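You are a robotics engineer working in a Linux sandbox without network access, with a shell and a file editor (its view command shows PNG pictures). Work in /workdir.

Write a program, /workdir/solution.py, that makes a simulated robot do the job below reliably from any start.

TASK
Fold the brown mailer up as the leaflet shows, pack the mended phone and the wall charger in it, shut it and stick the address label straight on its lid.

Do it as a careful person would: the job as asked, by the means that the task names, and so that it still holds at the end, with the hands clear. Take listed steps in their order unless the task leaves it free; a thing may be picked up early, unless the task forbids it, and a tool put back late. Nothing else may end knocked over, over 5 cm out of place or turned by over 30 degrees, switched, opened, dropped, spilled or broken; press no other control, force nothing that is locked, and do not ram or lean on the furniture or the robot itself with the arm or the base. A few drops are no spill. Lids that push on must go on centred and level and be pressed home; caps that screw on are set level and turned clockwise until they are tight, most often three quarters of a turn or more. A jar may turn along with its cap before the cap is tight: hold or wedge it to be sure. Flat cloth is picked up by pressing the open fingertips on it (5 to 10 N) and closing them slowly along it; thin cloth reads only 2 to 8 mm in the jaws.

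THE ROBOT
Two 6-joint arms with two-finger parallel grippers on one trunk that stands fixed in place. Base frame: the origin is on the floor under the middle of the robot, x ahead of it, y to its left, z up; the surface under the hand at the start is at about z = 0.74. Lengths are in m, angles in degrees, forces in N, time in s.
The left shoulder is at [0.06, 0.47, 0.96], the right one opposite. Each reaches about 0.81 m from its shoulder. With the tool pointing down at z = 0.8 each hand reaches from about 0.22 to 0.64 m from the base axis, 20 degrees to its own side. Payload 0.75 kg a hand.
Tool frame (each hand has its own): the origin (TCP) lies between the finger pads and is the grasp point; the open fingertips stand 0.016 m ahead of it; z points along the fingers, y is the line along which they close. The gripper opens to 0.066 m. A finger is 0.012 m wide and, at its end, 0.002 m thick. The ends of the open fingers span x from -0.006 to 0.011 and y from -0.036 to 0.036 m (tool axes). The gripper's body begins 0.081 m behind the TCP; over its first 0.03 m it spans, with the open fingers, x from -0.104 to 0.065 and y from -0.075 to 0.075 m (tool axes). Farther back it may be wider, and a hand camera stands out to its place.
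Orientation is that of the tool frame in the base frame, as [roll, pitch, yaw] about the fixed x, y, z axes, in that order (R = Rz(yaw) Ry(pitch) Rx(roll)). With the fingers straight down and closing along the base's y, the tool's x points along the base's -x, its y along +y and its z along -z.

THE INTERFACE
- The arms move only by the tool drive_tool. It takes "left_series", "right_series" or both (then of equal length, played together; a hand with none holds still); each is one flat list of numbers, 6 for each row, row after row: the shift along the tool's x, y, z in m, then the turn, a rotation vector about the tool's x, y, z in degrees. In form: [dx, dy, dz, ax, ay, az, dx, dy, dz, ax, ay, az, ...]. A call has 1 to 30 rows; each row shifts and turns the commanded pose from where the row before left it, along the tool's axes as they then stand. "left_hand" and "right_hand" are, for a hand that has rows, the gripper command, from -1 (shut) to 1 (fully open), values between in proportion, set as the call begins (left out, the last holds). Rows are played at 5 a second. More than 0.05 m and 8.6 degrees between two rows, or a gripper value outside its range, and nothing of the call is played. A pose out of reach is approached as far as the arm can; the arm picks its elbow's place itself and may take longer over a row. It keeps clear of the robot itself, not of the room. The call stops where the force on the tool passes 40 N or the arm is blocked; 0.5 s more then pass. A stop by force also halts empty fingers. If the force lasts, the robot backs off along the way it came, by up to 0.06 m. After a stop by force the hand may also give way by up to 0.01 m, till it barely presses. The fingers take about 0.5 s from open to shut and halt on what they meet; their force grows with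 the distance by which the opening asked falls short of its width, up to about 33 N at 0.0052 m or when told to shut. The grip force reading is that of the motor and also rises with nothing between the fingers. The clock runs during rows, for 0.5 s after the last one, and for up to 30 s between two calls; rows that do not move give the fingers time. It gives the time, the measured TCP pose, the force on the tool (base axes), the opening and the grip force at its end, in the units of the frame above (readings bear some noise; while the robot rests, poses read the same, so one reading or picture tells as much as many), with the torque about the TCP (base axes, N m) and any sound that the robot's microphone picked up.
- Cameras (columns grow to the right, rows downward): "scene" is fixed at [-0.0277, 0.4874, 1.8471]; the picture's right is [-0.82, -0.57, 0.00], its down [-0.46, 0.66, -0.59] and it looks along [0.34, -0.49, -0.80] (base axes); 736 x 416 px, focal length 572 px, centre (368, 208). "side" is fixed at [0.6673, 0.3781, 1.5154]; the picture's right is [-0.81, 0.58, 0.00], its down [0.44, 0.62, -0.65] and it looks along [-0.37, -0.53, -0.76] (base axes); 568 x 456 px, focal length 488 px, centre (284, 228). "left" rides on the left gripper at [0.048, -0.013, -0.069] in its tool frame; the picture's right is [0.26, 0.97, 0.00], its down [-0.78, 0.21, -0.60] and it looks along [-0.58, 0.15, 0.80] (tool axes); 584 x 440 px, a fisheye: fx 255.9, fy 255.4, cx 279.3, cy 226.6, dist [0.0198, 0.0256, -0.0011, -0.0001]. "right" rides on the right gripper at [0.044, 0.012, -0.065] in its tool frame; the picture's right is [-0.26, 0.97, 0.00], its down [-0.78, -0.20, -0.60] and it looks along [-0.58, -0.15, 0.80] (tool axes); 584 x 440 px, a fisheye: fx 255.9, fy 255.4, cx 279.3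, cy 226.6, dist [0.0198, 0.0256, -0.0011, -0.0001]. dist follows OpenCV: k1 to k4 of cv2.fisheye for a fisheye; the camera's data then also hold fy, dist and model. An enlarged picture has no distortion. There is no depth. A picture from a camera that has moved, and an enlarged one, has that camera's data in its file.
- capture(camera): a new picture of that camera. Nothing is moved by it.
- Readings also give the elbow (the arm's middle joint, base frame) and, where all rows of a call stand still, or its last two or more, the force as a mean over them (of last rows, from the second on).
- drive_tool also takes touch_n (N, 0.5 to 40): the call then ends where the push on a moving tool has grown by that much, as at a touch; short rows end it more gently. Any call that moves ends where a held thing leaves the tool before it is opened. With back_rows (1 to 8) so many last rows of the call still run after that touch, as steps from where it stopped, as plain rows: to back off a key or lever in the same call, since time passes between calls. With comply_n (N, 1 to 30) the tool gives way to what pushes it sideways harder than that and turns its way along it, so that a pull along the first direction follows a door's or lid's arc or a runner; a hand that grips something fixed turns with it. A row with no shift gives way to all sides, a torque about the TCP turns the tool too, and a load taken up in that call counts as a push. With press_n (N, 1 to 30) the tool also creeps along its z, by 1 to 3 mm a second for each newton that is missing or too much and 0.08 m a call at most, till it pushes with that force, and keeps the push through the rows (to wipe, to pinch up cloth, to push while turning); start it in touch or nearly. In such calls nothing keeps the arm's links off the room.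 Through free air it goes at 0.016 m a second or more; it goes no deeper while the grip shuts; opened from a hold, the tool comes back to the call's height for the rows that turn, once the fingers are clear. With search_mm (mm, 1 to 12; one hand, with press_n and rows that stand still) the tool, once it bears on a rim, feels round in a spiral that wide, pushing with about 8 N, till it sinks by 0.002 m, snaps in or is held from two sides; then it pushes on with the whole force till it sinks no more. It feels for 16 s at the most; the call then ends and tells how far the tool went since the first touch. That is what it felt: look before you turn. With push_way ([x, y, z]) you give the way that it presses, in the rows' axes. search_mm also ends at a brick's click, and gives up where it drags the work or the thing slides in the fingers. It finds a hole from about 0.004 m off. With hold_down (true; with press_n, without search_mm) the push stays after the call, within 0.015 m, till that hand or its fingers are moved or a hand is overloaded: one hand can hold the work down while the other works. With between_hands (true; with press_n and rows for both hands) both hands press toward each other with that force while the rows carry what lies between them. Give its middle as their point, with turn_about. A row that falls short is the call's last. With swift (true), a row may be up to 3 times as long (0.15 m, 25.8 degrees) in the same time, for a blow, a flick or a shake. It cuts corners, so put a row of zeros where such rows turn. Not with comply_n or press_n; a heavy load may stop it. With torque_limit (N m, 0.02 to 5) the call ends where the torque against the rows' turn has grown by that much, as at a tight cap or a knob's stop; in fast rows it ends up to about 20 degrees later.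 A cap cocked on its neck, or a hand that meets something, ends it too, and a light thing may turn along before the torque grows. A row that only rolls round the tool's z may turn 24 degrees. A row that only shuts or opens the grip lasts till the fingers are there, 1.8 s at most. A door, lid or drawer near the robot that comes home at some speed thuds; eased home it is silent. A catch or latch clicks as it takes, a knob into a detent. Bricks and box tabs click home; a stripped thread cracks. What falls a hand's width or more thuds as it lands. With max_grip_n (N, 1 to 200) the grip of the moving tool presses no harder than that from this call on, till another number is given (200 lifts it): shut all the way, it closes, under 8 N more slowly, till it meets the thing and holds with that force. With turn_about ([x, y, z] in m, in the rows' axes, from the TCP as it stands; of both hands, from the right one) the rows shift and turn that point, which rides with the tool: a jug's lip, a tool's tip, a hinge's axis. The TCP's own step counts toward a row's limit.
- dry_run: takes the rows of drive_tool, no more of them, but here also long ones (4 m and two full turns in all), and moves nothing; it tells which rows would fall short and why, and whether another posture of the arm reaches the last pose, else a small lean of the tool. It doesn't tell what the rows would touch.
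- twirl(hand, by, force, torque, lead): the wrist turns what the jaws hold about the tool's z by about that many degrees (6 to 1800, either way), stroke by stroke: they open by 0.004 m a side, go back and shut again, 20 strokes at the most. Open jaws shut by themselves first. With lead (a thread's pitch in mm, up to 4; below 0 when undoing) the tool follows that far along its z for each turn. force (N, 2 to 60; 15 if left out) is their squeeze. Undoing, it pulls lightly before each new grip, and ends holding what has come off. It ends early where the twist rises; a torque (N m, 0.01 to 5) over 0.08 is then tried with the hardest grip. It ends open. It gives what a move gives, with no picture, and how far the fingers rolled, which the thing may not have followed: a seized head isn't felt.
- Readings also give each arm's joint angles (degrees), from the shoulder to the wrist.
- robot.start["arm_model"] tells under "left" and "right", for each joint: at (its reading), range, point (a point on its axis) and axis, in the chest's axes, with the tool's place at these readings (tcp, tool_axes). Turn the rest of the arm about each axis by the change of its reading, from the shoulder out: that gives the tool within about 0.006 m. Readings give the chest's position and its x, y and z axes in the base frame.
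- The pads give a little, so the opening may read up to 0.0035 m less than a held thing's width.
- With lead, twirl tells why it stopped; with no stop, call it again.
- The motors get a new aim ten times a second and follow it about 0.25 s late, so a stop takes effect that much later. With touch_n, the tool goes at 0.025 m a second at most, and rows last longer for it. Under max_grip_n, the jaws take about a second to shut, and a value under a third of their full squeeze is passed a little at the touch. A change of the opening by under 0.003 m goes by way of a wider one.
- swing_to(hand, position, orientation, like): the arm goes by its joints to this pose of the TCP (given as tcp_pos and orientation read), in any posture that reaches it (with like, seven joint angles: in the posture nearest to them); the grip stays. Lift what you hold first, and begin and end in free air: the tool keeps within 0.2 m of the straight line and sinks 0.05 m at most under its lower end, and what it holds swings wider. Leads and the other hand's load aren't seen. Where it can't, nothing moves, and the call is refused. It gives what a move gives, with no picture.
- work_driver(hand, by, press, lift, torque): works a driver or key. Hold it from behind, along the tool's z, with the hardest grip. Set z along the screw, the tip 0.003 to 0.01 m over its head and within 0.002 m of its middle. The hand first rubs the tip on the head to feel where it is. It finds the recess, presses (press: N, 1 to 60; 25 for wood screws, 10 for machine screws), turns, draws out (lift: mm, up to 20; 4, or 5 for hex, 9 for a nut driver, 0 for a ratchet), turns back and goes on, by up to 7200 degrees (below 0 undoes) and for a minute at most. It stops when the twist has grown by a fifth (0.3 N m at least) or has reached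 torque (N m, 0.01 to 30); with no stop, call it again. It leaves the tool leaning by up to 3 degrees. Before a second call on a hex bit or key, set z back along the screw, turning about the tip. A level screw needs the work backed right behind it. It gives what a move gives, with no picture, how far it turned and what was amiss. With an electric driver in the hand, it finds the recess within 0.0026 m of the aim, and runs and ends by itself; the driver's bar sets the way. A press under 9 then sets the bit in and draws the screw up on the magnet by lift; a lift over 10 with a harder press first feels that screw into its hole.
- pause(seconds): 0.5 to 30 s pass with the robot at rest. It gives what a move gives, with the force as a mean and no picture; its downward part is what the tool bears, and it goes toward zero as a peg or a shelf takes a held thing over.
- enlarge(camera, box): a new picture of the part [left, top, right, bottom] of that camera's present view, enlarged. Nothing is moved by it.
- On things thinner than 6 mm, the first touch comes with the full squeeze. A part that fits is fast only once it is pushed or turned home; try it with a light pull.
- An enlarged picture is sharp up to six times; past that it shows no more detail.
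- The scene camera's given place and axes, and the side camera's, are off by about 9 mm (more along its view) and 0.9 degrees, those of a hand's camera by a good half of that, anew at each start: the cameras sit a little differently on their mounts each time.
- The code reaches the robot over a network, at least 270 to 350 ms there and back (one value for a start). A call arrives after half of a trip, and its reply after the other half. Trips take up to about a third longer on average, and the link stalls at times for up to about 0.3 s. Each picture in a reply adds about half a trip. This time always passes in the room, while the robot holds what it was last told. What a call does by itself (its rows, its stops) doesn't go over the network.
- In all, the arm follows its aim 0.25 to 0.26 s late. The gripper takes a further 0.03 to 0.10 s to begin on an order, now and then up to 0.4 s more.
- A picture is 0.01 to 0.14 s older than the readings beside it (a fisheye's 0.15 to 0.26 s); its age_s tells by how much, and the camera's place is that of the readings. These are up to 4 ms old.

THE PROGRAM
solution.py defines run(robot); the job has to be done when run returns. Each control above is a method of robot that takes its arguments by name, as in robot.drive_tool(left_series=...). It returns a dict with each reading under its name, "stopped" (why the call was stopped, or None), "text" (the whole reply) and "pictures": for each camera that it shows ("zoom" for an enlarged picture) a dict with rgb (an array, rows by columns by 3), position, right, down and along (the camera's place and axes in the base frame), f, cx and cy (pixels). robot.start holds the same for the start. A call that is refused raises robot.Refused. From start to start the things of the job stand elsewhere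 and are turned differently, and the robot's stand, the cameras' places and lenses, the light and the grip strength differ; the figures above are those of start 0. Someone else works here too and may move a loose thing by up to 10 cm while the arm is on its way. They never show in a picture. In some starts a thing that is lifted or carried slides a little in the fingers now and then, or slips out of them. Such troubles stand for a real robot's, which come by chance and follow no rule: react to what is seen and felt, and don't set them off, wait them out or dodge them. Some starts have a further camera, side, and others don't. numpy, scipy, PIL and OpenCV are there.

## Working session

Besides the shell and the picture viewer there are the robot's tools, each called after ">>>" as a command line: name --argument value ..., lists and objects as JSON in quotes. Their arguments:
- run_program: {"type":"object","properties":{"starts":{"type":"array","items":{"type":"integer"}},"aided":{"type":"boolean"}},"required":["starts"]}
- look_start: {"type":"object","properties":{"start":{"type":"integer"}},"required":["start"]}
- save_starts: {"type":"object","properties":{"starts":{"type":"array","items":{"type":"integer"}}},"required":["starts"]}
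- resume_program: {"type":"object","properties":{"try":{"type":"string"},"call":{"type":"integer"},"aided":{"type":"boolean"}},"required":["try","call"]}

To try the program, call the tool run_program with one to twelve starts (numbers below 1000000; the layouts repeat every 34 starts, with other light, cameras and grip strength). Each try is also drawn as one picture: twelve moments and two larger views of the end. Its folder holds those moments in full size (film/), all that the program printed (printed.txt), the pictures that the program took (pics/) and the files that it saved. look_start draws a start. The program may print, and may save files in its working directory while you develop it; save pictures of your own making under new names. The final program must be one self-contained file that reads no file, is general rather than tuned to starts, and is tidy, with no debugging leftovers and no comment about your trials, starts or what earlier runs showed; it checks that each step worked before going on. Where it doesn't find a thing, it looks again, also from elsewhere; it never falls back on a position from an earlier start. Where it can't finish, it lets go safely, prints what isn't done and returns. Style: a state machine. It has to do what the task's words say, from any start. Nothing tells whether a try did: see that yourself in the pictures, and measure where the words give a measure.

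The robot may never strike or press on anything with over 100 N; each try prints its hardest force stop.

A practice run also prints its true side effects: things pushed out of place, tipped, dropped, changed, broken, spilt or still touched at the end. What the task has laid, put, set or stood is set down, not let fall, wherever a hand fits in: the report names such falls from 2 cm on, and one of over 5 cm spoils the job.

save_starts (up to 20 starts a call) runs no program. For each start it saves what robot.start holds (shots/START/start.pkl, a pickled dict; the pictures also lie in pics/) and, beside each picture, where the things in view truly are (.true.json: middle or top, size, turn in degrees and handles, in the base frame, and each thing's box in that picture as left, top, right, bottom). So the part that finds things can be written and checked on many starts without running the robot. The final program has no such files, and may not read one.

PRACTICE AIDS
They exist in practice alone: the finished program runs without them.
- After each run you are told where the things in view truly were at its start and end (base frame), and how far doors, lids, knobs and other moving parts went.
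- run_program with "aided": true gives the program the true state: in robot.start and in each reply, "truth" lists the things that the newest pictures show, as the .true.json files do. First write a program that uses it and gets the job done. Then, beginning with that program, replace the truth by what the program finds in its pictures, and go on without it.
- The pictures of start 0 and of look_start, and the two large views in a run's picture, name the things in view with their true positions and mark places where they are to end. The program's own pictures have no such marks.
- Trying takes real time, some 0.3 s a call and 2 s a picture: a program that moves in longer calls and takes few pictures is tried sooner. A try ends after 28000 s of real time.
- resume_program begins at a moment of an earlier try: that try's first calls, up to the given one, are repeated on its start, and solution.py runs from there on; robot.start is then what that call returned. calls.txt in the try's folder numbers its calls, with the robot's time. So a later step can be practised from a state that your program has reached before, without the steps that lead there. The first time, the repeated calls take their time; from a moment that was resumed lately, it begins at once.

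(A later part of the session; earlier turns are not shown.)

```bash
cd /workdir; ls; cat mk.sh; wc -l src/*.py; cat src/base.py src/motion.py
```

```text
__pycache__
cal12.pkl
exp
mk.sh
pics
runs
shots
solution.py
src
start0
tools
view
# sh mk.sh STOP [RUN CALL [START]]
cd /workdir
python3 - "$1" "$2" "$3" "$4" <<'P' > /tmp/resume.py
import sys,glob,pickle
print('STOP=%r; START=%r'%(sys.argv[1],sys.argv[4]))
if sys.argv[2]:
    d=glob.glob('runs/'+sys.argv[2]+'*')[0]; n=int(sys.argv[3]); k=int(d.split('start')[1])
    st=pickle.load(open(d+'/log.pkl','rb'))[0][1]
    if 'arm_model' not in st: st=pickle.load(open(f'shots/{k}/start.pkl','rb'))
    print('RESUME=',(n,pickle.load(open(d+'/snaps.pkl','rb'))[n],{k:v for k,v in st.items() if k in ('arm_model','chest position')}))
else: print('RESUME=None')
P
cat src/base.py src/motion.py src/shape.py src/vis0.py src/bench.py src/fold.py src/cal12.py /tmp/resume.py src/dev3.py > solution.py; python3 -m py_compile solution.py
  100 src/base.py
  114 src/bench.py
    2 src/cal12.py
   81 src/dev0.py
   81 src/dev1.py
   70 src/dev2.py
   79 src/dev3.py
  410 src/fold.py
   22 src/kin0.py
  235 src/motion.py
   43 src/prim0.py
   42 src/shape.py
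  148 src/vis0.py
 1427 total
import time

import cv2
import numpy as np
from scipy.optimize import least_squares
from scipy.spatial.transform import Rotation

SIDES = ('left', 'right')
OTHER = {'left': 'right', 'right': 'left'}
SIGN = {'left': -1, 'right': 1}
TABLE = 0.74
UP = np.array([0., 0., 1.])


class Trouble(Exception):
    """A step did not work out."""


class Slipped(Trouble):
    """What a hand held has left it."""


# ---------------------------------------------------------------- geometry

def unit(v):
    v = np.asarray(v, float)
    return v / np.linalg.norm(v)


def pose(p=(0, 0, 0), R=np.eye(3)):
    T = np.eye(4)
    T[:3, :3], T[:3, 3] = R, p
    return T


def inv(T):
    return pose(-T[:3, :3].T @ T[:3, 3], T[:3, :3].T)


def apply(T, X):
    return np.asarray(X, float) @ T[:3, :3].T + T[:3, 3]


def skew(a):
    return np.array([[0, -a[2], a[1]], [a[2], 0, -a[0]], [-a[1], a[0], 0]])


def rot(v):
    angle = np.linalg.norm(v)
    if angle < 1e-12:
        return np.eye(3)
    K = skew(np.asarray(v) / angle)
    return np.eye(3) + np.sin(angle) * K + (1 - np.cos(angle)) * K @ K


def rotv(R):
    w = np.array([R[2, 1] - R[1, 2], R[0, 2] - R[2, 0], R[1, 0] - R[0, 1]]) / 2
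    sin, cos = np.linalg.norm(w), (np.trace(R) - 1) / 2
    if cos < -0.9:
        return Rotation.from_matrix(R).as_rotvec()
    return w if sin < 1e-9 else w * np.arctan2(sin, cos) / sin


def axes(z, y):
    """The rotation with this z axis whose y axis is nearest to y."""
    z = unit(z)
    y = unit(np.asarray(y, float) - z * np.dot(y, z))
    return np.column_stack([np.cross(y, z), y, z])


def squared_up(M):
    u, _, v = np.linalg.svd(M)
    return u @ v


def between(A, B, f):
    turn = rotv(A[:3, :3].T @ B[:3, :3])
    return pose(A[:3, 3] + f * (B[:3, 3] - A[:3, 3]), A[:3, :3] @ rot(f * turn))


def apart(A, B):
    """Distance in metres and angle in degrees between two poses."""
    return np.linalg.norm(A[:3, 3] - B[:3, 3]), np.degrees(np.linalg.norm(rotv(A[:3, :3].T @ B[:3, :3])))


def raised(T, mm):
    return pose([0, 0, mm / 1000]) @ T


def backed(T, mm):
    return T @ pose([0, 0, -mm / 1000])


def sind(a):
    return np.sin(np.radians(a))


def cosd(a):
    return np.cos(np.radians(a))


# ---------------------------------------------------------------- arms

JOINTS = [0, 1, 3, 4, 5, 6]                             # the third reading is no real joint
TIP = pose([0.003, 0, 0.016])                           # between the fingertips, from the TCP
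OPEN = 0.066
GIVE = 1 / np.array([48., 265., 227., 11., 40., 10.])   # radians per N m of outer load
SAG = np.radians([0, .2, .19, 1.2, .5, 2])              # radians per N m of the arm's weight
LAG = np.radians([.27, .1, .15, .14, .17, .3])          # by friction
LOAD_LAG = np.radians([0, .115, .125, 0, 0, 0])         # by friction, per N m


class Chain:
    """Kinematics of one arm, from its joints to the point between its fingertips."""

    def __init__(self, model, chest):
        self.q0 = np.radians(model['at'])[JOINTS]
        self.limits = np.radians(model['range'])[JOINTS]
        self.points = np.array(model['point'])[JOINTS] + chest
        self.axes = np.array([unit(model['axis'][j]) for j in JOINTS])
        self.end = pose(np.array(model['tcp']) + chest, squared_up(np.array(model['tool_axes']).T)) @ TIP
        self.K = np.array([skew(a) for a in self.axes])
        self.K2 = self.K @ self.K

    def forward(self, q):
        """Pose, Jacobian and the places of the joints."""
        d = (q - self.q0)[:, None, None]
        turns = np.eye(3) + np.sin(d) * self.K + (1 - np.cos(d)) * self.K2
        R, t, A, P = np.eye(3), np.zeros(3), np.zeros((6, 3)), np.zeros((6, 3))
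        for i in range(6):
            A[i], P[i] = R @ self.axes[i], R @ self.points[i] + t
            R = R @ turns[i]
            t = P[i] - R @ self.points[i]
        T = pose(t, R) @ self.end
        return T, np.vstack([np.cross(A, T[:3, 3] - P).T, A.T]), P

    def inverse(self, T, q):
        """Joints near q for a pose, and by how much they miss it."""
        for _ in range(40):
            F, J, _ = self.forward(q)
            e = np.r_[T[:3, 3] - F[:3, 3], rotv(T[:3, :3] @ F[:3, :3].T)]
            if np.abs(e).max() < 2e-5:
                break
            d = np.linalg.solve(J.T @ J + 1e-5 * np.eye(6), J.T @ e)
            q = np.clip(q + d / max(1, np.abs(d).max() / 0.3), *self.limits.T)
        return q, np.linalg.norm(e[:3]) + 0.1 * np.linalg.norm(e[3:])

    def weight(self, q):
        """Rough torque of the arm's own weight on each joint."""
        T, J, P = self.forward(q)
        masses = ((0.8, (P[1] + P[2]) / 2, 1), (0.7, (P[2] + P[4]) / 2, 2), (0.6, apply(T, [-0.02, 0, -0.125]), 5))
        return sum(np.einsum('ij,ij->i', J[3:].T, np.cross(p - P, -9.81 * m * UP)) * (np.arange(6) <= last)
                   for m, p, last in masses)


class Arm:
    """One arm: where it truly is, and what to command so that its soft, sticky joints get somewhere."""

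    def __init__(self, side, start):
        self.side = side
        self.chain = Chain(start['arm_model'][side], np.array(start['chest position']))
        self.offset, self.base, self.mount = np.zeros(6), np.eye(4), None
        self.way, self.trim, self.force = np.zeros(6), np.zeros(6), np.zeros(3)
        self.command, self.grip = None, OPEN
        self.read(start)
        self.aim = self.q

    def read(self, reply):
        R = Rotation.from_euler('xyz', reply[self.side + '_orientation'], degrees=True).as_matrix()
        self.measured = pose(reply[self.side + '_tcp_pos'], R)
        T = self.measured @ TIP
        q = np.radians(reply[self.side + '_joint angles'])[JOINTS]
        F, J, _ = self.chain.forward(q)
        weight = np.repeat([10., 1.], 3)
        e, J = np.r_[T[:3, 3] - F[:3, 3], rotv(R @ F[:3, :3].T)] * weight, J * weight[:, None]
        self.q = q + np.linalg.solve(J.T @ J + np.eye(6), J.T @ e)
        self.gap = reply[self.side + '_finger_gap']
        self.squeeze = reply[self.side + '_finger_force']

    def true(self, q):
        return self.base @ self.chain.forward(q + self.offset)[0]

    @property
    def T(self):
        return self.true(self.q)

    @property
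    def goal(self):
        return self.true(self.aim)

    def solve(self, T, near=None):
        q, miss = self.chain.inverse(inv(self.base) @ T, (self.aim if near is None else near) + self.offset)
        q = q - self.offset
        inside = np.all(np.abs(q - self.chain.limits.mean(1)) < np.ptp(self.chain.limits, axis=1) / 2 - 0.05)
        return q if miss < 5e-4 and inside else None

    def posture(self, T):
        """Joints for a pose, with the wrist bent the usual way; None if there are none."""
        for roll, spin in ((0, 0), (0, -120), (0, 120), (60, -60), (-60, 60), (60, -150)):
            q = self.solve(T, np.radians([45, 15, 110, roll, 50, spin]))
            if q is not None and q[4] > 0.15:
                return q

    def along(self, path):
        aims = [self.aim]
        for T in path:
            aims.append(self.solve(T, aims[-1]))
            if aims[-1] is None:
                raise Trouble(f'the {self.side} hand cannot reach {np.round(T[:3, 3], 3)}')
        return aims[1:]

    def drive(self, q, force):
        """Joint command under which the arm comes to rest at q while it pushes with a force."""
        weight, load = self.chain.weight(q), -self.chain.forward(q)[1][:3].T @ force
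        return q - SAG * weight - GIVE * load + self.way * (LAG + LOAD_LAG * np.abs(weight)) + self.trim


class Hands:
    """Moves both arms through true poses of their fingertips."""

    def __init__(self, robot):
        self.robot = robot
        self.arm = {side: Arm(side, robot.start) for side in SIDES}

    def take(self, reply):
        if 'left_tcp_pos' in reply:
            for arm in self.arm.values():
                arm.read(reply)
        return reply

    def swing(self, side, q):
        """Go by the joints; this also makes the robot's commanded pose known."""
        arm = self.arm[side]
        arm.way, arm.trim, arm.force = np.zeros(6), np.zeros(6), np.zeros(3)
        command = arm.drive(q, arm.force)
        T = arm.chain.forward(command)[0] @ inv(TIP)
        self.take(self.robot.swing_to(
            hand=side, position=T[:3, 3].tolist(), like=np.insert(np.degrees(command), 2, 0).tolist(),
            orientation=Rotation.from_matrix(T[:3, :3]).as_euler('xyz', degrees=True).tolist()))
        arm.command, arm.aim = T, q

    def go(self, step=0.03, turn=7., grip=None, force=None, **options):
        """Lead the named hands together through their poses; step and turn are the most per row."""
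        ways = {s: options.pop(s) for s in SIDES if s in options}
        ways = {s: w if isinstance(w, list) else [w] for s, w in ways.items()}
        for side in list(grip or ()) + list(force or ()):
            ways.setdefault(side, [self.arm[side].goal])
        legs = max(len(w) for w in ways.values())
        ways = {s: [self.arm[s].goal] + w + w[-1:] * (legs - len(w)) for s, w in ways.items()}
        paths = {s: [] for s in ways}
        for i in range(legs):
            n = max(np.divide(apart(w[i], w[i + 1]), (step, turn)).max() for w in ways.values())
            n = max(1, int(np.ceil(n - 1e-6)))
            for s, w in ways.items():
                paths[s] += [between(w[i], w[i + 1], (k + 1) / n) for k in range(n)]
        return self.lead({s: self.arm[s].along(path) for s, path in paths.items()}, grip, force, **options)

    def lead(self, aims, grip=None, force=None, free=False, wait=0, sliding=False, **options):
        """Lead the hands through joint angles; a new force to push with comes on by degrees."""
        commands = {s: [] for s in aims}
        for s, path in aims.items():
            arm = self.arm[s]
            push = np.array((force or {}).get(s, arm.force), float)
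            before = arm.q if free else arm.aim
            arm.trim = arm.trim * (not free)
            for k, q in enumerate(path):
                arm.way = np.clip(arm.way + (q - before) / np.radians(0.06), -1, 1)
                driven, before = arm.drive(q, arm.force + (push - arm.force) * (k + 1) / len(path)), q
                commands[s].append(arm.chain.forward(driven)[0] @ inv(TIP))
            arm.aim, arm.force = path[-1], push
        for s, gap in (grip or {}).items():
            self.arm[s].grip = gap
            options[s + '_hand'] = float(np.clip(2 * gap / OPEN - 1, -1, 1))
            options.setdefault('max_grip_n', 200)
        for _ in range(4):
            try:
                return self.play(commands, wait, options)
            except Slipped:
                if not sliding:
                    raise
                commands = {s: c[-1:] for s, c in commands.items()}
                for s in aims:
                    self.arm[s].aim = aims[s][-1]

    def play(self, commands, wait, options):
        rows = {s: [] for s in commands}
        for targets in zip(*commands.values()):
            starts = [self.arm[s].command for s in commands]
            n = int(max(np.divide(apart(A, B), (0.0495, 8.5)).max() for A, B in zip(starts, targets))) + 1
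            for s, A, B in zip(commands, starts, targets):
                for k in range(n):
                    D = inv(between(A, B, k / n)) @ between(A, B, (k + 1) / n)
                    rows[s] += D[:3, 3].tolist() + np.degrees(rotv(D[:3, :3])).tolist()
                self.arm[s].command = B
        rows = {s: r + [0.] * 6 * wait for s, r in rows.items()}
        for i in range(0, max(map(len, rows.values())), 180):
            self.drive({s: r[i:i + 180] for s, r in rows.items()}, options)

    def drive(self, rows, options):
        reply = self.take(self.robot.drive_tool(**{s + '_series': r for s, r in rows.items()}, **options))
        why = reply['stopped'] or next((f'{k}: {v}' for k, v in reply.items() if 'out of reach' in k), None)
        if why:
            for side in rows:
                self.swing(side, self.arm[side].q)
            raise (Slipped if 'left the tool' in why else Trouble)(why)

    def close(self, side, gap, most=200, wait=2):
        """Set a hand's opening while it stands still."""
        self.arm[side].grip = gap
        try:
            self.drive({side: [0.] * 6 * wait}, {side + '_hand': 2 * gap / OPEN - 1, 'max_grip_n': most})
        except Slipped:
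            pass
        return self.arm[side].gap

    def error(self, side):
        return self.arm[side].goal[:3, 3] - self.arm[side].T[:3, 3]

    def settle(self, *sides, within=0.001, tries=3):
        """Correct what is left between the hands and their goals."""
        for _ in range(tries):
            off = [s for s in sides if np.linalg.norm(self.error(s)) > within]
            if not off:
                break
            for s in off:
                arm = self.arm[s]
                if np.linalg.norm(self.error(s)) > 0.015:
                    raise Trouble(f'something is in the way of the {s} hand')
                miss = arm.aim - arm.q
                miss = miss * (np.abs(miss) > np.radians(0.03))
                same = miss * arm.way > 0
                arm.trim = arm.trim + np.where(same, 0.9, 0.3) * miss
                arm.way = np.where(miss == 0, arm.way / 2, np.clip(arm.way * same + miss / np.radians(0.12), -1, 1))
            self.go(**{s: self.arm[s].goal for s in off})
```

```bash
cd /workdir; cat src/shape.py src/bench.py
```

```text
# ---------------------------------------------------------------- the gripper's shape

def block(x, y, back):
    return [(-1, 0, 0, -x[0]), (1, 0, 0, x[1]), (0, -1, 0, -y[0]), (0, 1, 0, y[1]), (0, 0, 1, -back[0]), (0, 0, -1, back[1])]


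def solid(planes):
    planes = np.array(planes, float)
    return planes / np.linalg.norm(planes[:, :3], axis=1)[:, None] * [1, 1, 1, 0.001]


FINGER = solid(block((-23, 30), (0, 27), (0, 87)) + [(0, 1, .47, 2), (1, 0, .35, 5), (-1, 0, .35, 5)])
PALM_BLOCKS = [((-23, 30), (-77, 77), (87, 110)), ((-116, -68), (-24, 24), (107, 150)), ((33, 60), (-35, 35), (82, 110)),
               ((-70, 36), (-36, 36), (110, 240))]
PALM = [solid(block(*b)) for b in PALM_BLOCKS]


def lattice(*spans, step):
    """Points on the faces of a block."""
    lines = [np.linspace(a, b, int(np.ceil((b - a) / step)) + 1) for a, b in spans]
    X = np.stack(np.meshgrid(*lines), -1).reshape(-1, 3)
    return X[((X == X.min(0)) | (X == X.max(0))).any(1)]


PALM_POINTS = np.vstack([lattice(*b, step=20) for b in PALM_BLOCKS]) * [.001, .001, -.001]
FINGER_POINTS = np.array([(x * min(5 + .35 * d, 26), y * min(2 + .47 * d, 27), -d)
                          for d in (15, 30, 45, 60, 75) for x in (-1, 1) for y in (0, 1)]) / 1000


def hand_points(T, gap):
    finger = FINGER_POINTS + [0, gap / 2, 0]
    return apply(T, np.vstack([finger, finger * [1, -1, 1], PALM_POINTS]))


def hand_distance(T, gap, X, fingers=True):
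    """Roughly how far each point is from a gripper at pose T."""
    L = apply(inv(T), X)
    parts = [(L, part) for part in PALM]
    if fingers:
        parts.append((np.column_stack([L[:, 0], np.abs(L[:, 1]) - gap / 2, L[:, 2]]), FINGER))
    return np.min([(Y @ part[:, :3].T - part[:, 3]).max(1) for Y, part in parts], axis=0)

# ---------------------------------------------------------------- moving about the bench

def placed(box, side, tip, lean=(0, 0), spin=-90, finger=None, gap=66, low=False):
    """A hand pose in the mailer's frame (mm), written for the right hand and mirrored for the left.

    lean: to where the hand leans from its tip, along u and v; spin: on which side its camera is;
    finger: the tip is that of the finger on this side; low: the tip's lowest corner counts."""
    mirror = np.array([SIGN[side], 1, 1])
    z = -unit([*np.tan(np.radians(lean)), 1]) * mirror
    R = axes(z, np.cross(-UP, np.array([cosd(spin), sind(spin), 0]) * mirror))
    p = np.array(tip, float) * mirror / 1000
    if finger is not None:
        p -= R[:, 1] * np.sign(R[:, 1] @ (np.array([*finger, 0]) * mirror)) * gap / 2000
    if low:
        p[2] += 0.005 * abs(R[2, 0]) + 0.002 * abs(R[2, 1])
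    return box @ pose(p, R)


def contact(panel, spot, folds, lean, spin, face=-1, off=0, gap=0, finger=None):
    """Arguments for placed() that lay a fingertip on a spot of a panel (mm, as it lies flat), or off mm from it.

    Where the finger's flank would meet the panel's edge first, the tip stands that much farther off."""
    P = panel_poses(folds)[panel] @ pose([0, 0, CARD * (face > 0)])
    normal, xy = face * P[:3, 2], S_XY[S_PANEL == NAMES.index(panel)]
    edge, tip = apply(P, np.column_stack([xy, 0 * xy[:, 0]])), apply(P, [spot[0] / 1000, spot[1] / 1000, 0]) * 1000
    R = placed(np.eye(4), 'right', tip, lean, spin)[:3, :3]
    tip = tip + normal * (np.abs(normal @ R[:, :2]) @ [5, 2])
    while hand_distance(placed(np.eye(4), 'right', tip, lean, spin, finger, gap), gap / 1000, edge).min() < 0:
        tip = tip + normal
    return tip + off * normal, lean, spin, finger, gap


class Bench(Hands):
    """Both hands, with what is known of the mailer and of the things round it."""

    def __init__(self, robot):
        super().__init__(robot)
        self.box, self.folds = None, dict.fromkeys(HINGES, 0.)
        self.things = np.zeros((0, 3))

    def at(self, side, *args, **kwargs):
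        return placed(self.box, side, *args, **kwargs)

    def room(self, T, gap, X):
        """The least distance of a hand from the points X, from the table and from the robot's stand."""
        P = hand_points(T, gap)
        stand = np.maximum(P[:, 0] - 0.18, P[:, 2] - 0.862).min()
        near = X[np.abs(X - apply(T, [0, 0, -0.1])).max(1) < 0.2]
        return min(P[:, 2].min() - TABLE, stand, hand_distance(T, gap, near).min(initial=1))

    def round_about(self, side):
        other = self.arm[OTHER[side]]
        card = [] if self.box is None else [card_points(self.box, self.folds)]
        return np.vstack([self.things, hand_points(other.T, other.gap)] + card)

    def parking(self, side, T=None):
        T = self.arm[side].goal if T is None else T
        return pose([0.29, -0.24 * SIGN[side], TABLE + 0.17], axes([0.1, 0.25 * SIGN[side], -1], T[:3, 1]))

    def travel(self, side, T, gap=None):
        """Take a hand to a pose by a way that is clear, and set its opening."""
        arm = self.arm[side]
        gap = arm.grip if gap is None else gap
        A, goal, X = arm.goal, arm.posture(T), self.round_about(side)
        if goal is None:
            raise Trouble(f'the {side} hand cannot reach {np.round(T[:3, 3], 3)}')
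        width = max(gap, arm.gap)
        ends = [self.room(A, width, X), self.room(T, width, X)]
        over = lambda P, h: raised(P, max(0, h - (P[2, 3] - TABLE) * 1000))
        ways = [[]] + [[over(A, h), over(T, h)] for h in (60, 110, 160)]
        for h in (0, 110, 160):
            for back in (0, 50):
                ways.append([over(backed(A, back), h), self.parking(side, A), self.parking(side, T), over(backed(T, back), h)])
        best, most = None, -0.004
        for way in ways:
            stops = [arm.aim] + [arm.posture(P) for P in way] + [goal]
            if any(q is None for q in stops):
                continue
            path = []
            for a, b in zip(stops, stops[1:]):
                n = max(np.abs(b - a).max() / 0.13, apart(arm.true(a), arm.true(b))[0] / 0.03)
                path += list(np.linspace(a, b, int(np.ceil(n)) + 1)[1:])
            spare = 1
            for P in map(arm.true, path):
                need = min(0.02, *(e + 0.15 * apart(P, E)[0] for e, E in zip(ends, (A, T))))
                spare = min(spare, self.room(P, width, X) - need)
            if spare > most:
                best, most = path or [goal], spare
            if most > -0.001:
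                break
        if best is None:
            raise Trouble(f'the {side} hand finds no clear way to {np.round(T[:3, 3], 3)}')
        self.lead({side: best}, {side: gap}, {side: np.zeros(3)}, free=True, wait=1)

    def park(self, side):
        self.travel(side, self.parking(side, pose(R=axes(-UP, [0, 1, 0]))))

    def press(self, force, gap=0, **spots):
        """Set shut fingers on these spots and bear down."""
        for side, T in spots.items():
            self.travel(side, raised(T, 16), gap)
        self.go(**{s: [raised(T, h) for h in (6, 2, -1.5)] for s, T in spots.items()}, step=0.005)
        self.go(force={s: -force * UP for s in spots}, wait=1)

    def ease(self, *sides):
        """Stop pushing, so that the hands stay where they are."""
        for s in sides:
            self.arm[s].trim = np.zeros(6)
        self.lead({s: [self.arm[s].q] for s in sides}, force={s: np.zeros(3) for s in sides})

    def lift_off(self, *sides, by=25):
        self.ease(*sides)
        self.go(**{s: [raised(self.arm[s].goal, h) for h in (5, by)] for s in sides}, step=0.012)
```

```bash
cd /workdir; cat src/fold.py
```

```text
# ---------------------------------------------------------------- the job

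class Job(Bench):

    def drag(self, target, spots=((115, 20), (115, 20))):
        weight = 6
        self.press(weight, **{s: self.at(s, [*p, 2.6], (20, -10), low=True) for s, p in zip(SIDES, spots)})
        D = target @ inv(self.box)
        now = {s: self.arm[s].goal for s in SIDES}
        to = {s: pose(apply(D, T[:3, 3]), T[:3, :3]) for s, T in now.items()}
        self.go(force={s: weight * (0.25 * unit(to[s][:3, 3] - now[s][:3, 3]) - UP) for s in SIDES})
        self.go(**to, step=0.012)
        self.box = target
        self.settle(*SIDES, within=0.005, tries=2)
        self.lift_off(*SIDES)

    def place(self):
        self.look()
        self.drag(pose([.368, -.05, TABLE], rot([0, 0, np.radians(-103)])))
        for s in SIDES:
            self.park(s)
        return 'raise_front'

    def raise_front(self):
        """Grip the front wall between its crease and its edge, and lever it up."""
        self.look()
        s = self.main = 'right'
        tilt, v = -3.5, -51.3
        at = lambda z, lean, v=-52.3, gap=66: self.at(s, [28, v, z], (0, lean), 0, (0, 1), gap)
        self.travel(s, at(16, tilt, v), OPEN)
        self.go(**{s: at(7, tilt, v)}, step=0.004)
        self.settle(s)
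        self.go(**{s: at(1.5, tilt, v)}, step=0.003)
        self.go(force={s: -17 * UP}, wait=1)
        self.st('down', s)  #dev
        gap = self.close(s, 0.045, 15, wait=7) * 1000
        self.st('squeezed', s)  #dev
        if gap > 58:
            self.close(s, 0.045, 25, wait=4)
            gap = self.close(s, 0.045, 15) * 1000
            self.st('squeezed', s)  #dev
        while gap > 46:
            self.go(**{s: [at(1.5, a, gap=gap) for a in range(3, 28, 6)]}, turn=7)
            if self.arm[s].gap < gap / 1000 - 0.006:
                self.st('slipped', s)  #dev
                self.close(s, OPEN)
                self.lift_off(s)
                return 'raise_front'
            self.go(**{s: [at(1.5, a, gap=gap) for a in range(33, 54, 5)]}, turn=6, force={s: -12 * UP})
            self.st('turned', s)  #dev
            self.go(**{s: at(1.5, 53, -51.5)}, grip={s: OPEN}, force={s: -10 * UP}, wait=1)
            self.go(**{s: [at(1.5, a, -51.5) for a in range(45, -1, -5)]}, turn=6)
            gap = self.close(s, 0.042, 7, wait=7) * 1000
            self.st('squeezed', s)  #dev
        self.go(force={s: -3 * UP})
        self.close(s, 0, wait=5)
        self.folds['front'] = 90
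        self.st('pinched', s)  #dev
        return 'crease_back'

    def crease_back(self):
        """With the back wall held flat, tip the floor up by the front wall."""
        s, o = self.main, OTHER[self.main]
        self.look()
        grasp = inv(self.box) @ self.arm[s].T
        self.go(**{s: pose([.32, -.04, TABLE], rot([0, 0, np.radians(-96)])) @ grasp}, step=0.015, force={s: np.zeros(3)})
        self.look()
        grasp = inv(self.box) @ self.arm[s].T
        self.press(12, **{o: self.at(o, [45, 95, 2.6], (25, 8), low=True)})
        self.st('held')  #dev
        at = lambda a: self.box @ pose([grasp[0, 3], 0.0515 - 0.103 * cosd(a), 0.103 * sind(a) + .001], grasp[:3, :3])
        self.go(**{s: [at(a) for a in range(4, 85, 8)]}, step=0.016)
        self.st('tipped')  #dev
        self.go(**{s: [at(a) for a in (70, 55, 40)]}, step=0.016)
        self.ease(o)
        self.go(**{o: self.at(o, [110, 60, 110], (25, 0)), s: at(20)}, step=0.02)
        self.go(**{s: [at(a) for a in (10, 0)]}, step=0.016)
        self.st('lowered')  #dev
        self.go(**{s: pose([.375, -.02, TABLE], rot([0, 0, np.radians(-92)])) @ grasp}, step=0.015)
        self.look()
        self.close(s, 0.03)
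        self.go(**{s: self.at(s, [35, -80, 80], (0, 0), 0)}, grip={s: 0.05})
        return 'stand_front'

    def sweep(self, side, stops, force, step=0.015):
        """Push a panel along through poses, each with the direction in which the hand pushes there."""
        for T, way in stops:
            self.go(**{side: T}, force={side: force * way}, step=step)

    def way(self, side, u, v, z=0):
        return self.box[:3, :3] @ [SIGN[side] * u, v, z]

    def stand_front(self):
        """Push the front wall over with the floor held down."""
        s, o = self.main, OTHER[self.main]
        self.look()
        self.press(16, **{o: self.at(o, [42, 32, 2.6], (22, 0), -90, low=True)})
        at = lambda a, off=0: self.at(s, *contact('front', (25, -96), {'front': a}, (22, np.interp(a, [40, 100], [0, -5])), -90, off=off))
        a0 = self.folds['front']
        start = self.at(s, [25, -51.5 - 59 * cosd(a0) - 24, max(8, 59 * sind(a0) - 18)], (22, 0))
        self.travel(s, raised(start, 45), 0)
        self.go(**{s: start}, step=0.015)
        self.settle(s, within=0.002)
        self.st('start')  #dev
        for a in (60, 90, 120, 140, 150, 155):  #dev
            push = 2.5 * self.way(s, 0, sind(a), cosd(a))
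            self.go(**{s: [at(x) for x in np.linspace(a0, a, 4)[1:]]}, step=0.012, force={s: push, o: -16 * UP - push * [.3, .3, 0]})  #dev
            a0 = a  #dev
            self.st('front')  #dev
        self.shot('side', [0, 0, 50], 250)  #dev
        self.go(**{s: [at(x) for x in np.linspace(a, 70, 8)]}, force={s: np.zeros(3), o: -16 * UP})
        self.go(**{s: raised(at(70), 40)})
        self.lift_off(o)
        return 'stand_back'

    def stand_back(self):
        """Push the lid over from behind, so far that the back wall stays upright."""
        s, o = self.main, OTHER[self.main]
        self.look()
        self.park(o)
        self.hold(s)
        self.shift(s, .315, -.04, -96)
        self.let_go(s)
        self.look()
        self.press(15, gap=0.06, **{o: self.at(o, [160, 0, 2.6], (25, 0), 180, low=True)})

        def at(a):
            r, lean = np.interp(a, [85, 140, 146], [180, 65, 50]), np.interp(a, [70, 125], [58, 20])
            return self.at(s, [np.interp(a, [85, 140], [45, 10]), 51.5 + r * cosd(a) + 6 * sind(a), r * sind(a) - 3 * cosd(a)], (lean, np.interp(a, [70, 110], [0, 10])), -90)
        a0 = self.folds['back'] - 9
        self.travel(s, backed(at(a0), 45), 0)
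        self.go(**{s: at(a0)}, step=0.015)
        for a, f in ((90, .5), (120, 1), (146, 3), (162, 15)):
            self.go(**{s: [at(x) for x in np.linspace(a0, a, 7)]}, step=0.025, force={s: f * self.way(s, 0, -sind(a), cosd(a))}, wait=1)
            a0 = a
        self.look()  #dev
        self.st('back', s)  #dev
        self.go(**{s: at(146)}, force={s: np.zeros(3)})
        self.go(**{s: [at(x) for x in np.linspace(140, 80, 10)] + [backed(at(80), 80)]})
        self.lift_off(o)
        return 'fold_ears'

    def hold(self, side, u=45, lean=25):
        """Take the front wall between the fingers of this hand and bear down on it."""
        a = self.folds['front']
        at = lambda z: self.at(side, [u, -51.5 - 45 * cosd(a), z], (lean, 0), 180)
        self.travel(side, backed(at(32), 50), 0.036)
        self.go(**{side: at(32)}, step=0.015)
        self.settle(side, within=0.002)
        self.close(side, 0, wait=4)
        self.look()
        self.st('holds', side)  #dev

    def shift(self, side, x, y, yaw):
        grasp = inv(self.box) @ self.arm[side].T
        self.go(**{side: pose([x, y, TABLE], rot([0, 0, np.radians(yaw)])) @ grasp}, step=0.015, force={side: -UP})
        self.settle(side, within=0.003, tries=2)
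        self.look()
        self.st('shifted', side)  #dev

    def let_go(self, side):
        self.ease(side)
        self.close(side, 0.036)
        self.go(**{side: backed(self.arm[side].goal, 55)})

    def ears(self, s, which=(('bear', 1), ('fear', -1))):
        for ear, t in which:
            at = lambda a, off=0: self.at(s, *contact(ear + 'R', (122, 72 * t), {'front': 90, 'back': 88, ear + 'R': a}, (50, 0), -90, off=off))
            a0 = self.folds[ear + s[0].upper()]
            self.travel(s, backed(at(a0, 14), 40), 0)
            self.go(**{s: at(a0, 14)}, step=0.015)
            self.settle(s, within=0.002)
            for a in (45, 100, 130, 160):
                self.go(**{s: [at(x) for x in np.linspace(a0, a, 5)[1:]]}, force={s: -1.0 * self.way(s, sind(a), t * cosd(a))}, step=0.012)
                a0 = a
            self.look()  #dev
            self.st(ear, s)  #dev
            self.go(**{s: [at(a) for a in (135, 110, 95, 85)] + [backed(at(85), 60)]}, force={s: np.zeros(3)}, step=0.012)
            self.look()  #dev
            self.st('rest', s)  #dev

    def right_back(self, s):
        at = lambda a, off=0: self.at(s, *contact('back', (70, 92), {'back': a}, (55, 12), -90, off=off))
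        self.travel(s, backed(at(78, 12), 70), 0)
        self.go(**{s: at(78, 12)}, step=0.02)
        self.go(**{s: at(97)}, step=0.005, force={s: self.way(s, 0, -1)})
        self.go(**{s: at(80, 6)}, step=0.004, force={s: np.zeros(3)})
        self.go(**{s: backed(at(80, 10), 70)})
        self.look()  #dev
        self.st('righted', s)  #dev

    def fold_ears(self):
        s = 'right'
        self.look()
        self.park(s)
        self.hold(OTHER[s])
        self.shift(OTHER[s], .35, -.02, -90)
        self.go(force={OTHER[s]: -8 * UP}, wait=1)
        self.ears(s)
        self.right_back(s)
        return 'fold_sides'

    def fold_sides(self):
        self.side_up('right')
        self.roll('right')
        return 'left_side'

    def left_side(self):
        s, o = 'left', 'right'
        self.let_go(s)
        self.park(s)
        self.look()
        self.hold(o)
        self.shift(o, .315, -.06, -90)
        self.go(force={o: -8 * UP}, wait=1)
        self.ears(s)
        self.side_up(s)
        self.roll(s)
        return 'wings'

    def side_up(self, s):
        o = OTHER[s]
        self.look()
        home = self.arm[o].goal
        lean = lambda a: np.interp(a, [25, 45, 70, 92], [50, 42, 32, 22])
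        at = lambda a: self.at(s, *contact('innerR', (186, -12), {'outerR': a}, (lean(a), 0), np.interp(a, [45, 70, 92], [-90, -45, 30])))
        edge = self.box @ pose([-0.212 * SIGN[s], 0, 0]) if self.folds['outer' + o[0].upper()] < 45 else self.box @ pose([-0.09 * SIGN[s], 0, 0])
        rolled = lambda a: edge @ pose(R=rot([0, -SIGN[s] * np.radians(a), 0])) @ inv(edge) @ home
        self.travel(s, self.at(s, [235, -12, 22], (50, 0)), 0)
        top = 12 if self.folds['outer' + o[0].upper()] < 45 else 15
        self.go(**{o: [rolled(a) for a in (4, 8, top)]}, force={o: np.zeros(3)})
        self.look()  #dev
        self.st('lifted')  #dev
        self.go(**{s: self.at(s, [182, -12, 22], (50, 0))}, step=0.012)
        self.st('under')  #dev
        self.go(**{s: [at(22), at(30), at(38)], o: [rolled(a) for a in (8, 4, 0)]}, step=0.012)
        self.go(force={o: -8 * UP}, wait=1)
        self.st('lowered')  #dev
        for a in (65, 92):
            self.go(**{s: [at(a - 18), at(a - 9), at(a)]}, force={s: 0.7 * self.way(s, -sind(a), 0, cosd(a))}, step=0.015)
            self.look()  #dev
            self.st('up')  #dev

    def roll(self, s):
        at = lambda u, z, lean=0, gap=9: self.at(s, [u, -8, z], (lean, -6), 90, (-1, 0), gap)
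        self.go(**{s: at(88, 100, 15, 0)})
        self.settle(s, within=0.002, tries=2)
        for u, z, lean, gap, f in ((82, 82, 12, 45, 1), (73, 72, 5, 45, 2), (69, 62, 0, 45, 4), (48, 60, 0, 49, 1.5), (47, 50, 0, 48, 1), (52, 38, 0, 42, 1),
                                   (58, 26, 0, 34, 1), (59, 11, 0, 32, 0)):
            self.go(**{s: at(u, z, lean, gap)}, grip={s: gap / 1000}, force={s: -f * UP}, step=0.008, max_grip_n=25, sliding=True)
        self.go(**{s: [at(90 - g, z, 0, g) for g, z in ((26, 11), (20, 13), (14, 15), (9, 17))]}, grip={s: 0}, force={s: UP}, step=0.004, max_grip_n=25, sliding=True, wait=3)
        self.st('closed', s)  #dev
        self.go(**{s: at(81, 10)}, force={s: -14 * UP}, step=0.003, sliding=True, wait=1)
        self.ease(s)
        self.close(s, 0.03)
        self.go(**{s: at(69, 80, 0, 30)})
        top = lambda z: self.at(s, [79.5, -8, z], (0, -6), 0)
        self.go(**{s: top(70)}, grip={s: 0}, turn=8)
        self.settle(s)
        self.go(**{s: top(61)}, step=0.003)
        self.go(force={s: -9 * UP}, wait=1)
        self.lift_off(s)
        self.look()  #dev
        self.st('free', s)  #dev

    def wing(self, s):
        at = lambda a, off=0: self.at(s, *contact('wingR', (117, 155), {'back': np.interp(a, [80, 130], [91, 84]), 'lid': np.interp(a, [70, 140], [10, -8]), 'wingR': a}, (55, np.interp(a, [60, 150], [0, -25])), -90, off=off))
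        self.look()
        a0 = 0
        self.travel(s, backed(at(a0, 34), 50), 0)
        self.go(**{s: at(a0, 34)}, step=0.015)
        self.settle(s, within=0.002)
        kept = dict(self.folds)  #dev
        for a in (20, 45, 70, 100, 130, 160, 172):
            self.go(**{s: [at(x) for x in np.linspace(a0, a, 4)]}, force={s: -1.6 * self.way(s, sind(a), cosd(a))}, step=0.012)
            a0 = a
            self.look()  #dev
            self.st('wing', s)  #dev
            self.folds = dict(kept)  #dev
        self.go(**{s: [at(a) for a in (150, 130, 110, 95, 85)] + [backed(at(85), 60)]}, force={s: np.zeros(3)}, step=0.012)
        self.look()  #dev
        self.st('rest', s)  #dev

    def wings(self):
        self.wing('left')
        self.let_go('right')
        self.park('right')
        self.look()
        self.hold('left', 20, 12)
        self.shift("left", .33, -.03, -90)
        self.go(force={'left': -8 * UP}, wait=1)
        self.wing('right')
        return 'lean_lid'

    def lean_lid(self):
        s = 'right'
        self.look()
        self.folds.update(lid=-1, back=85)  #dev
        kept = dict(self.folds)
        tuck = lambda **change: self.box @ panel_poses({**kept, **change})['tuck']
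        v = apply(inv(self.box) @ tuck(), [0, 0.246, CARD / 2]) * 1000
        T = self.at(s, [20, v[1], v[2]], (20, 4), 180)
        self.travel(s, backed(T, 40), OPEN)
        self.go(**{s: T}, step=0.015)
        self.settle(s, within=0.002)
        self.close(s, 0, wait=4)
        self.st('pinched', s)  #dev
        grasp = inv(tuck()) @ T
        for f in (0.3, 0.6, 0.8, 1):
            self.go(**{s: [tuck(lid=-92 * x, tuck=125 * x) @ grasp for x in (f - 0.1, f)]}, step=0.015, sliding=True)
            self.look()  #dev
            self.st('lid')  #dev
        self.go(**{s: [tuck(lid=-72, tuck=98) @ grasp, tuck(lid=-52, tuck=72) @ grasp]}, step=0.015, sliding=True)
        self.close(s, 0.04)
        self.go(**{s: backed(self.arm[s].goal, 50)})
        self.let_go('left')
        self.park('left')
        self.look()  #dev
        self.st('free', s)  #dev
        self.shot('side', [0, 30, 50], 200)  #dev
        return 'pack'

    def pack(self):
        s = 'right'
        for name, height, floor in (('mended phone', 16, 2.6), ('wall charger', 18, 18.6)):
            self.park(s)
            self.look()
            t = self.robot.truth[name]  #dev
            for flip in (0, 180):
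                thing = pose([*t['centre'][:2], TABLE], rot([0, 0, np.radians(t['yaw'] + flip)]))
                at = lambda frame, z: placed(frame, s, [0, 0, z], (8, 0), 180)
                if self.arm[s].posture(at(thing, 6)) is not None and thing[1, 0] < 0.3:
                    break
            self.travel(s, at(thing, 40), OPEN)
            self.go(**{s: at(thing, 24)})
            self.settle(s, within=0.002)
            self.go(**{s: at(thing, 5)}, step=0.008)
            self.close(s, 0, wait=4)
            self.st('gripped', s)  #dev
            place = self.box @ pose([0, 0.003, 0])
            self.go(**{s: at(thing, 90)}, step=0.015)
            print(self.robot.pause(seconds=1)['right_force'], self.robot.truth[name])  #dev
            self.travel(s, at(place, 90))
            self.settle(s, within=0.002)
            self.st('over', s)  #dev
            self.go(**{s: at(place, 30 + floor)}, step=0.015)
            self.go(**{s: at(place, 6 + floor)}, step=0.006)
            self.st('down', s)  #dev
            self.close(s, self.arm[s].gap + 0.006, wait=3)
            self.go(**{s: at(place, 25 + floor)}, step=0.008)
            self.go(**{s: at(place, 90)})
            self.look()  #dev
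            self.st('packed', s)  #dev
            print(self.robot.truth[name])  #dev
        self.shot('side', [0, 30, 50], 200)  #dev
        return 'shut'

    def shut(self):
        s = 'right'
        self.look()
        on_wall = lambda z: self.at('left', [85 + 3.5, 0, z], (42, 0), 0, gap=60, low=True)
        self.travel('left', on_wall(80), 0.06)
        self.go(left=on_wall(68))
        self.settle('left')
        self.go(left=on_wall(60), step=0.003)
        self.go(force={'left': -8 * UP}, wait=1)
        self.st('steadied', 'left')  #dev
        spot = lambda panel, r, **folds: apply(panel_poses({'back': np.interp(folds['lid'], [-45, -30], [85, 90]), **folds})[panel], [0, 0.2102 + r / 1000, 0]) * 1000

        def behind(lid, r, lean, gap=66, off=0):
            ridge = spot('lid', 0, lid=lid)
            tip = max(spot('lid', -r, lid=lid), ridge - r * np.array([0, sind(lean), cosd(lean)]), key=lambda p: p[1])
            return self.at(s, tip + [0, off, 0], (10, lean), 180, (0, 1), gap)

        def astride(lid, tuck, a, b):
            A, B = spot('lid', -a, lid=lid), spot('tuck', b, lid=lid, tuck=tuck)
            gap = np.linalg.norm(A - B)
            return self.at(s, A, (10, np.degrees(np.arcsin((B[2] - A[2]) / gap))), 180, (0, 1), gap), gap / 1000
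        lid = self.folds['lid']
        self.travel(s, backed(behind(lid, 16, 0, off=22), 70), OPEN)
        self.go(**{s: behind(lid, 16, 0, off=22)}, step=0.02)
        self.settle(s, within=0.003)
        for way in ([(lid, 16, 0), (-35, 16, 0), (-20, 16, 3)], [(-5, 16, 15), (8, 17, 28)], [(16, 20, 36), (24, 23, 36)]):
            self.go(**{s: [behind(*p) for p in way]}, step=0.015, force={s: self.way(s, 0, -0.7)})
            self.peek()  #dev
            self.st('lid', s)  #dev
        for p in ((28, 68, 26, 38), (35, 82, 30, 36), (42, 96, 33, 34), (49, 108, 35, 33), (55, 118, 35, 33), (64, 118, 35, 33)):
            T, gap = astride(*p)
            self.go(**{s: T}, grip={s: gap}, step=0.01, force={s: -0.7 * UP}, max_grip_n=8, sliding=True, wait=1)
            self.peek()  #dev
            self.st('astride %d %d g%d' % (p[0], p[1], gap * 1000), s)  #dev
        self.shot('side', [0, -20, 50], 150)  #dev
        self.go(**{s: behind(66, 35, -15, 48)}, grip={s: 0.048}, sliding=True)
        self.peek()  #dev
        self.st('released', s)  #dev
        for p in ((72, 30, 5), (82, 25, 15), (90, 25, 15)):
            self.go(**{s: behind(*p, 48)}, step=0.008, force={s: -2 * UP}, sliding=True)
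            self.peek()  #dev
            self.st('down', s)  #dev
        self.go(force={s: -6 * UP}, wait=1)
        self.peek()  #dev
        self.st('pressed', s)  #dev
        self.lift_off(*SIDES)
        self.park(s)
        self.park('left')
        self.look()  #dev
        self.st('free', s)  #dev
        self.shot('side', [0, -20, 50], 150)  #dev
        return 'next'
```

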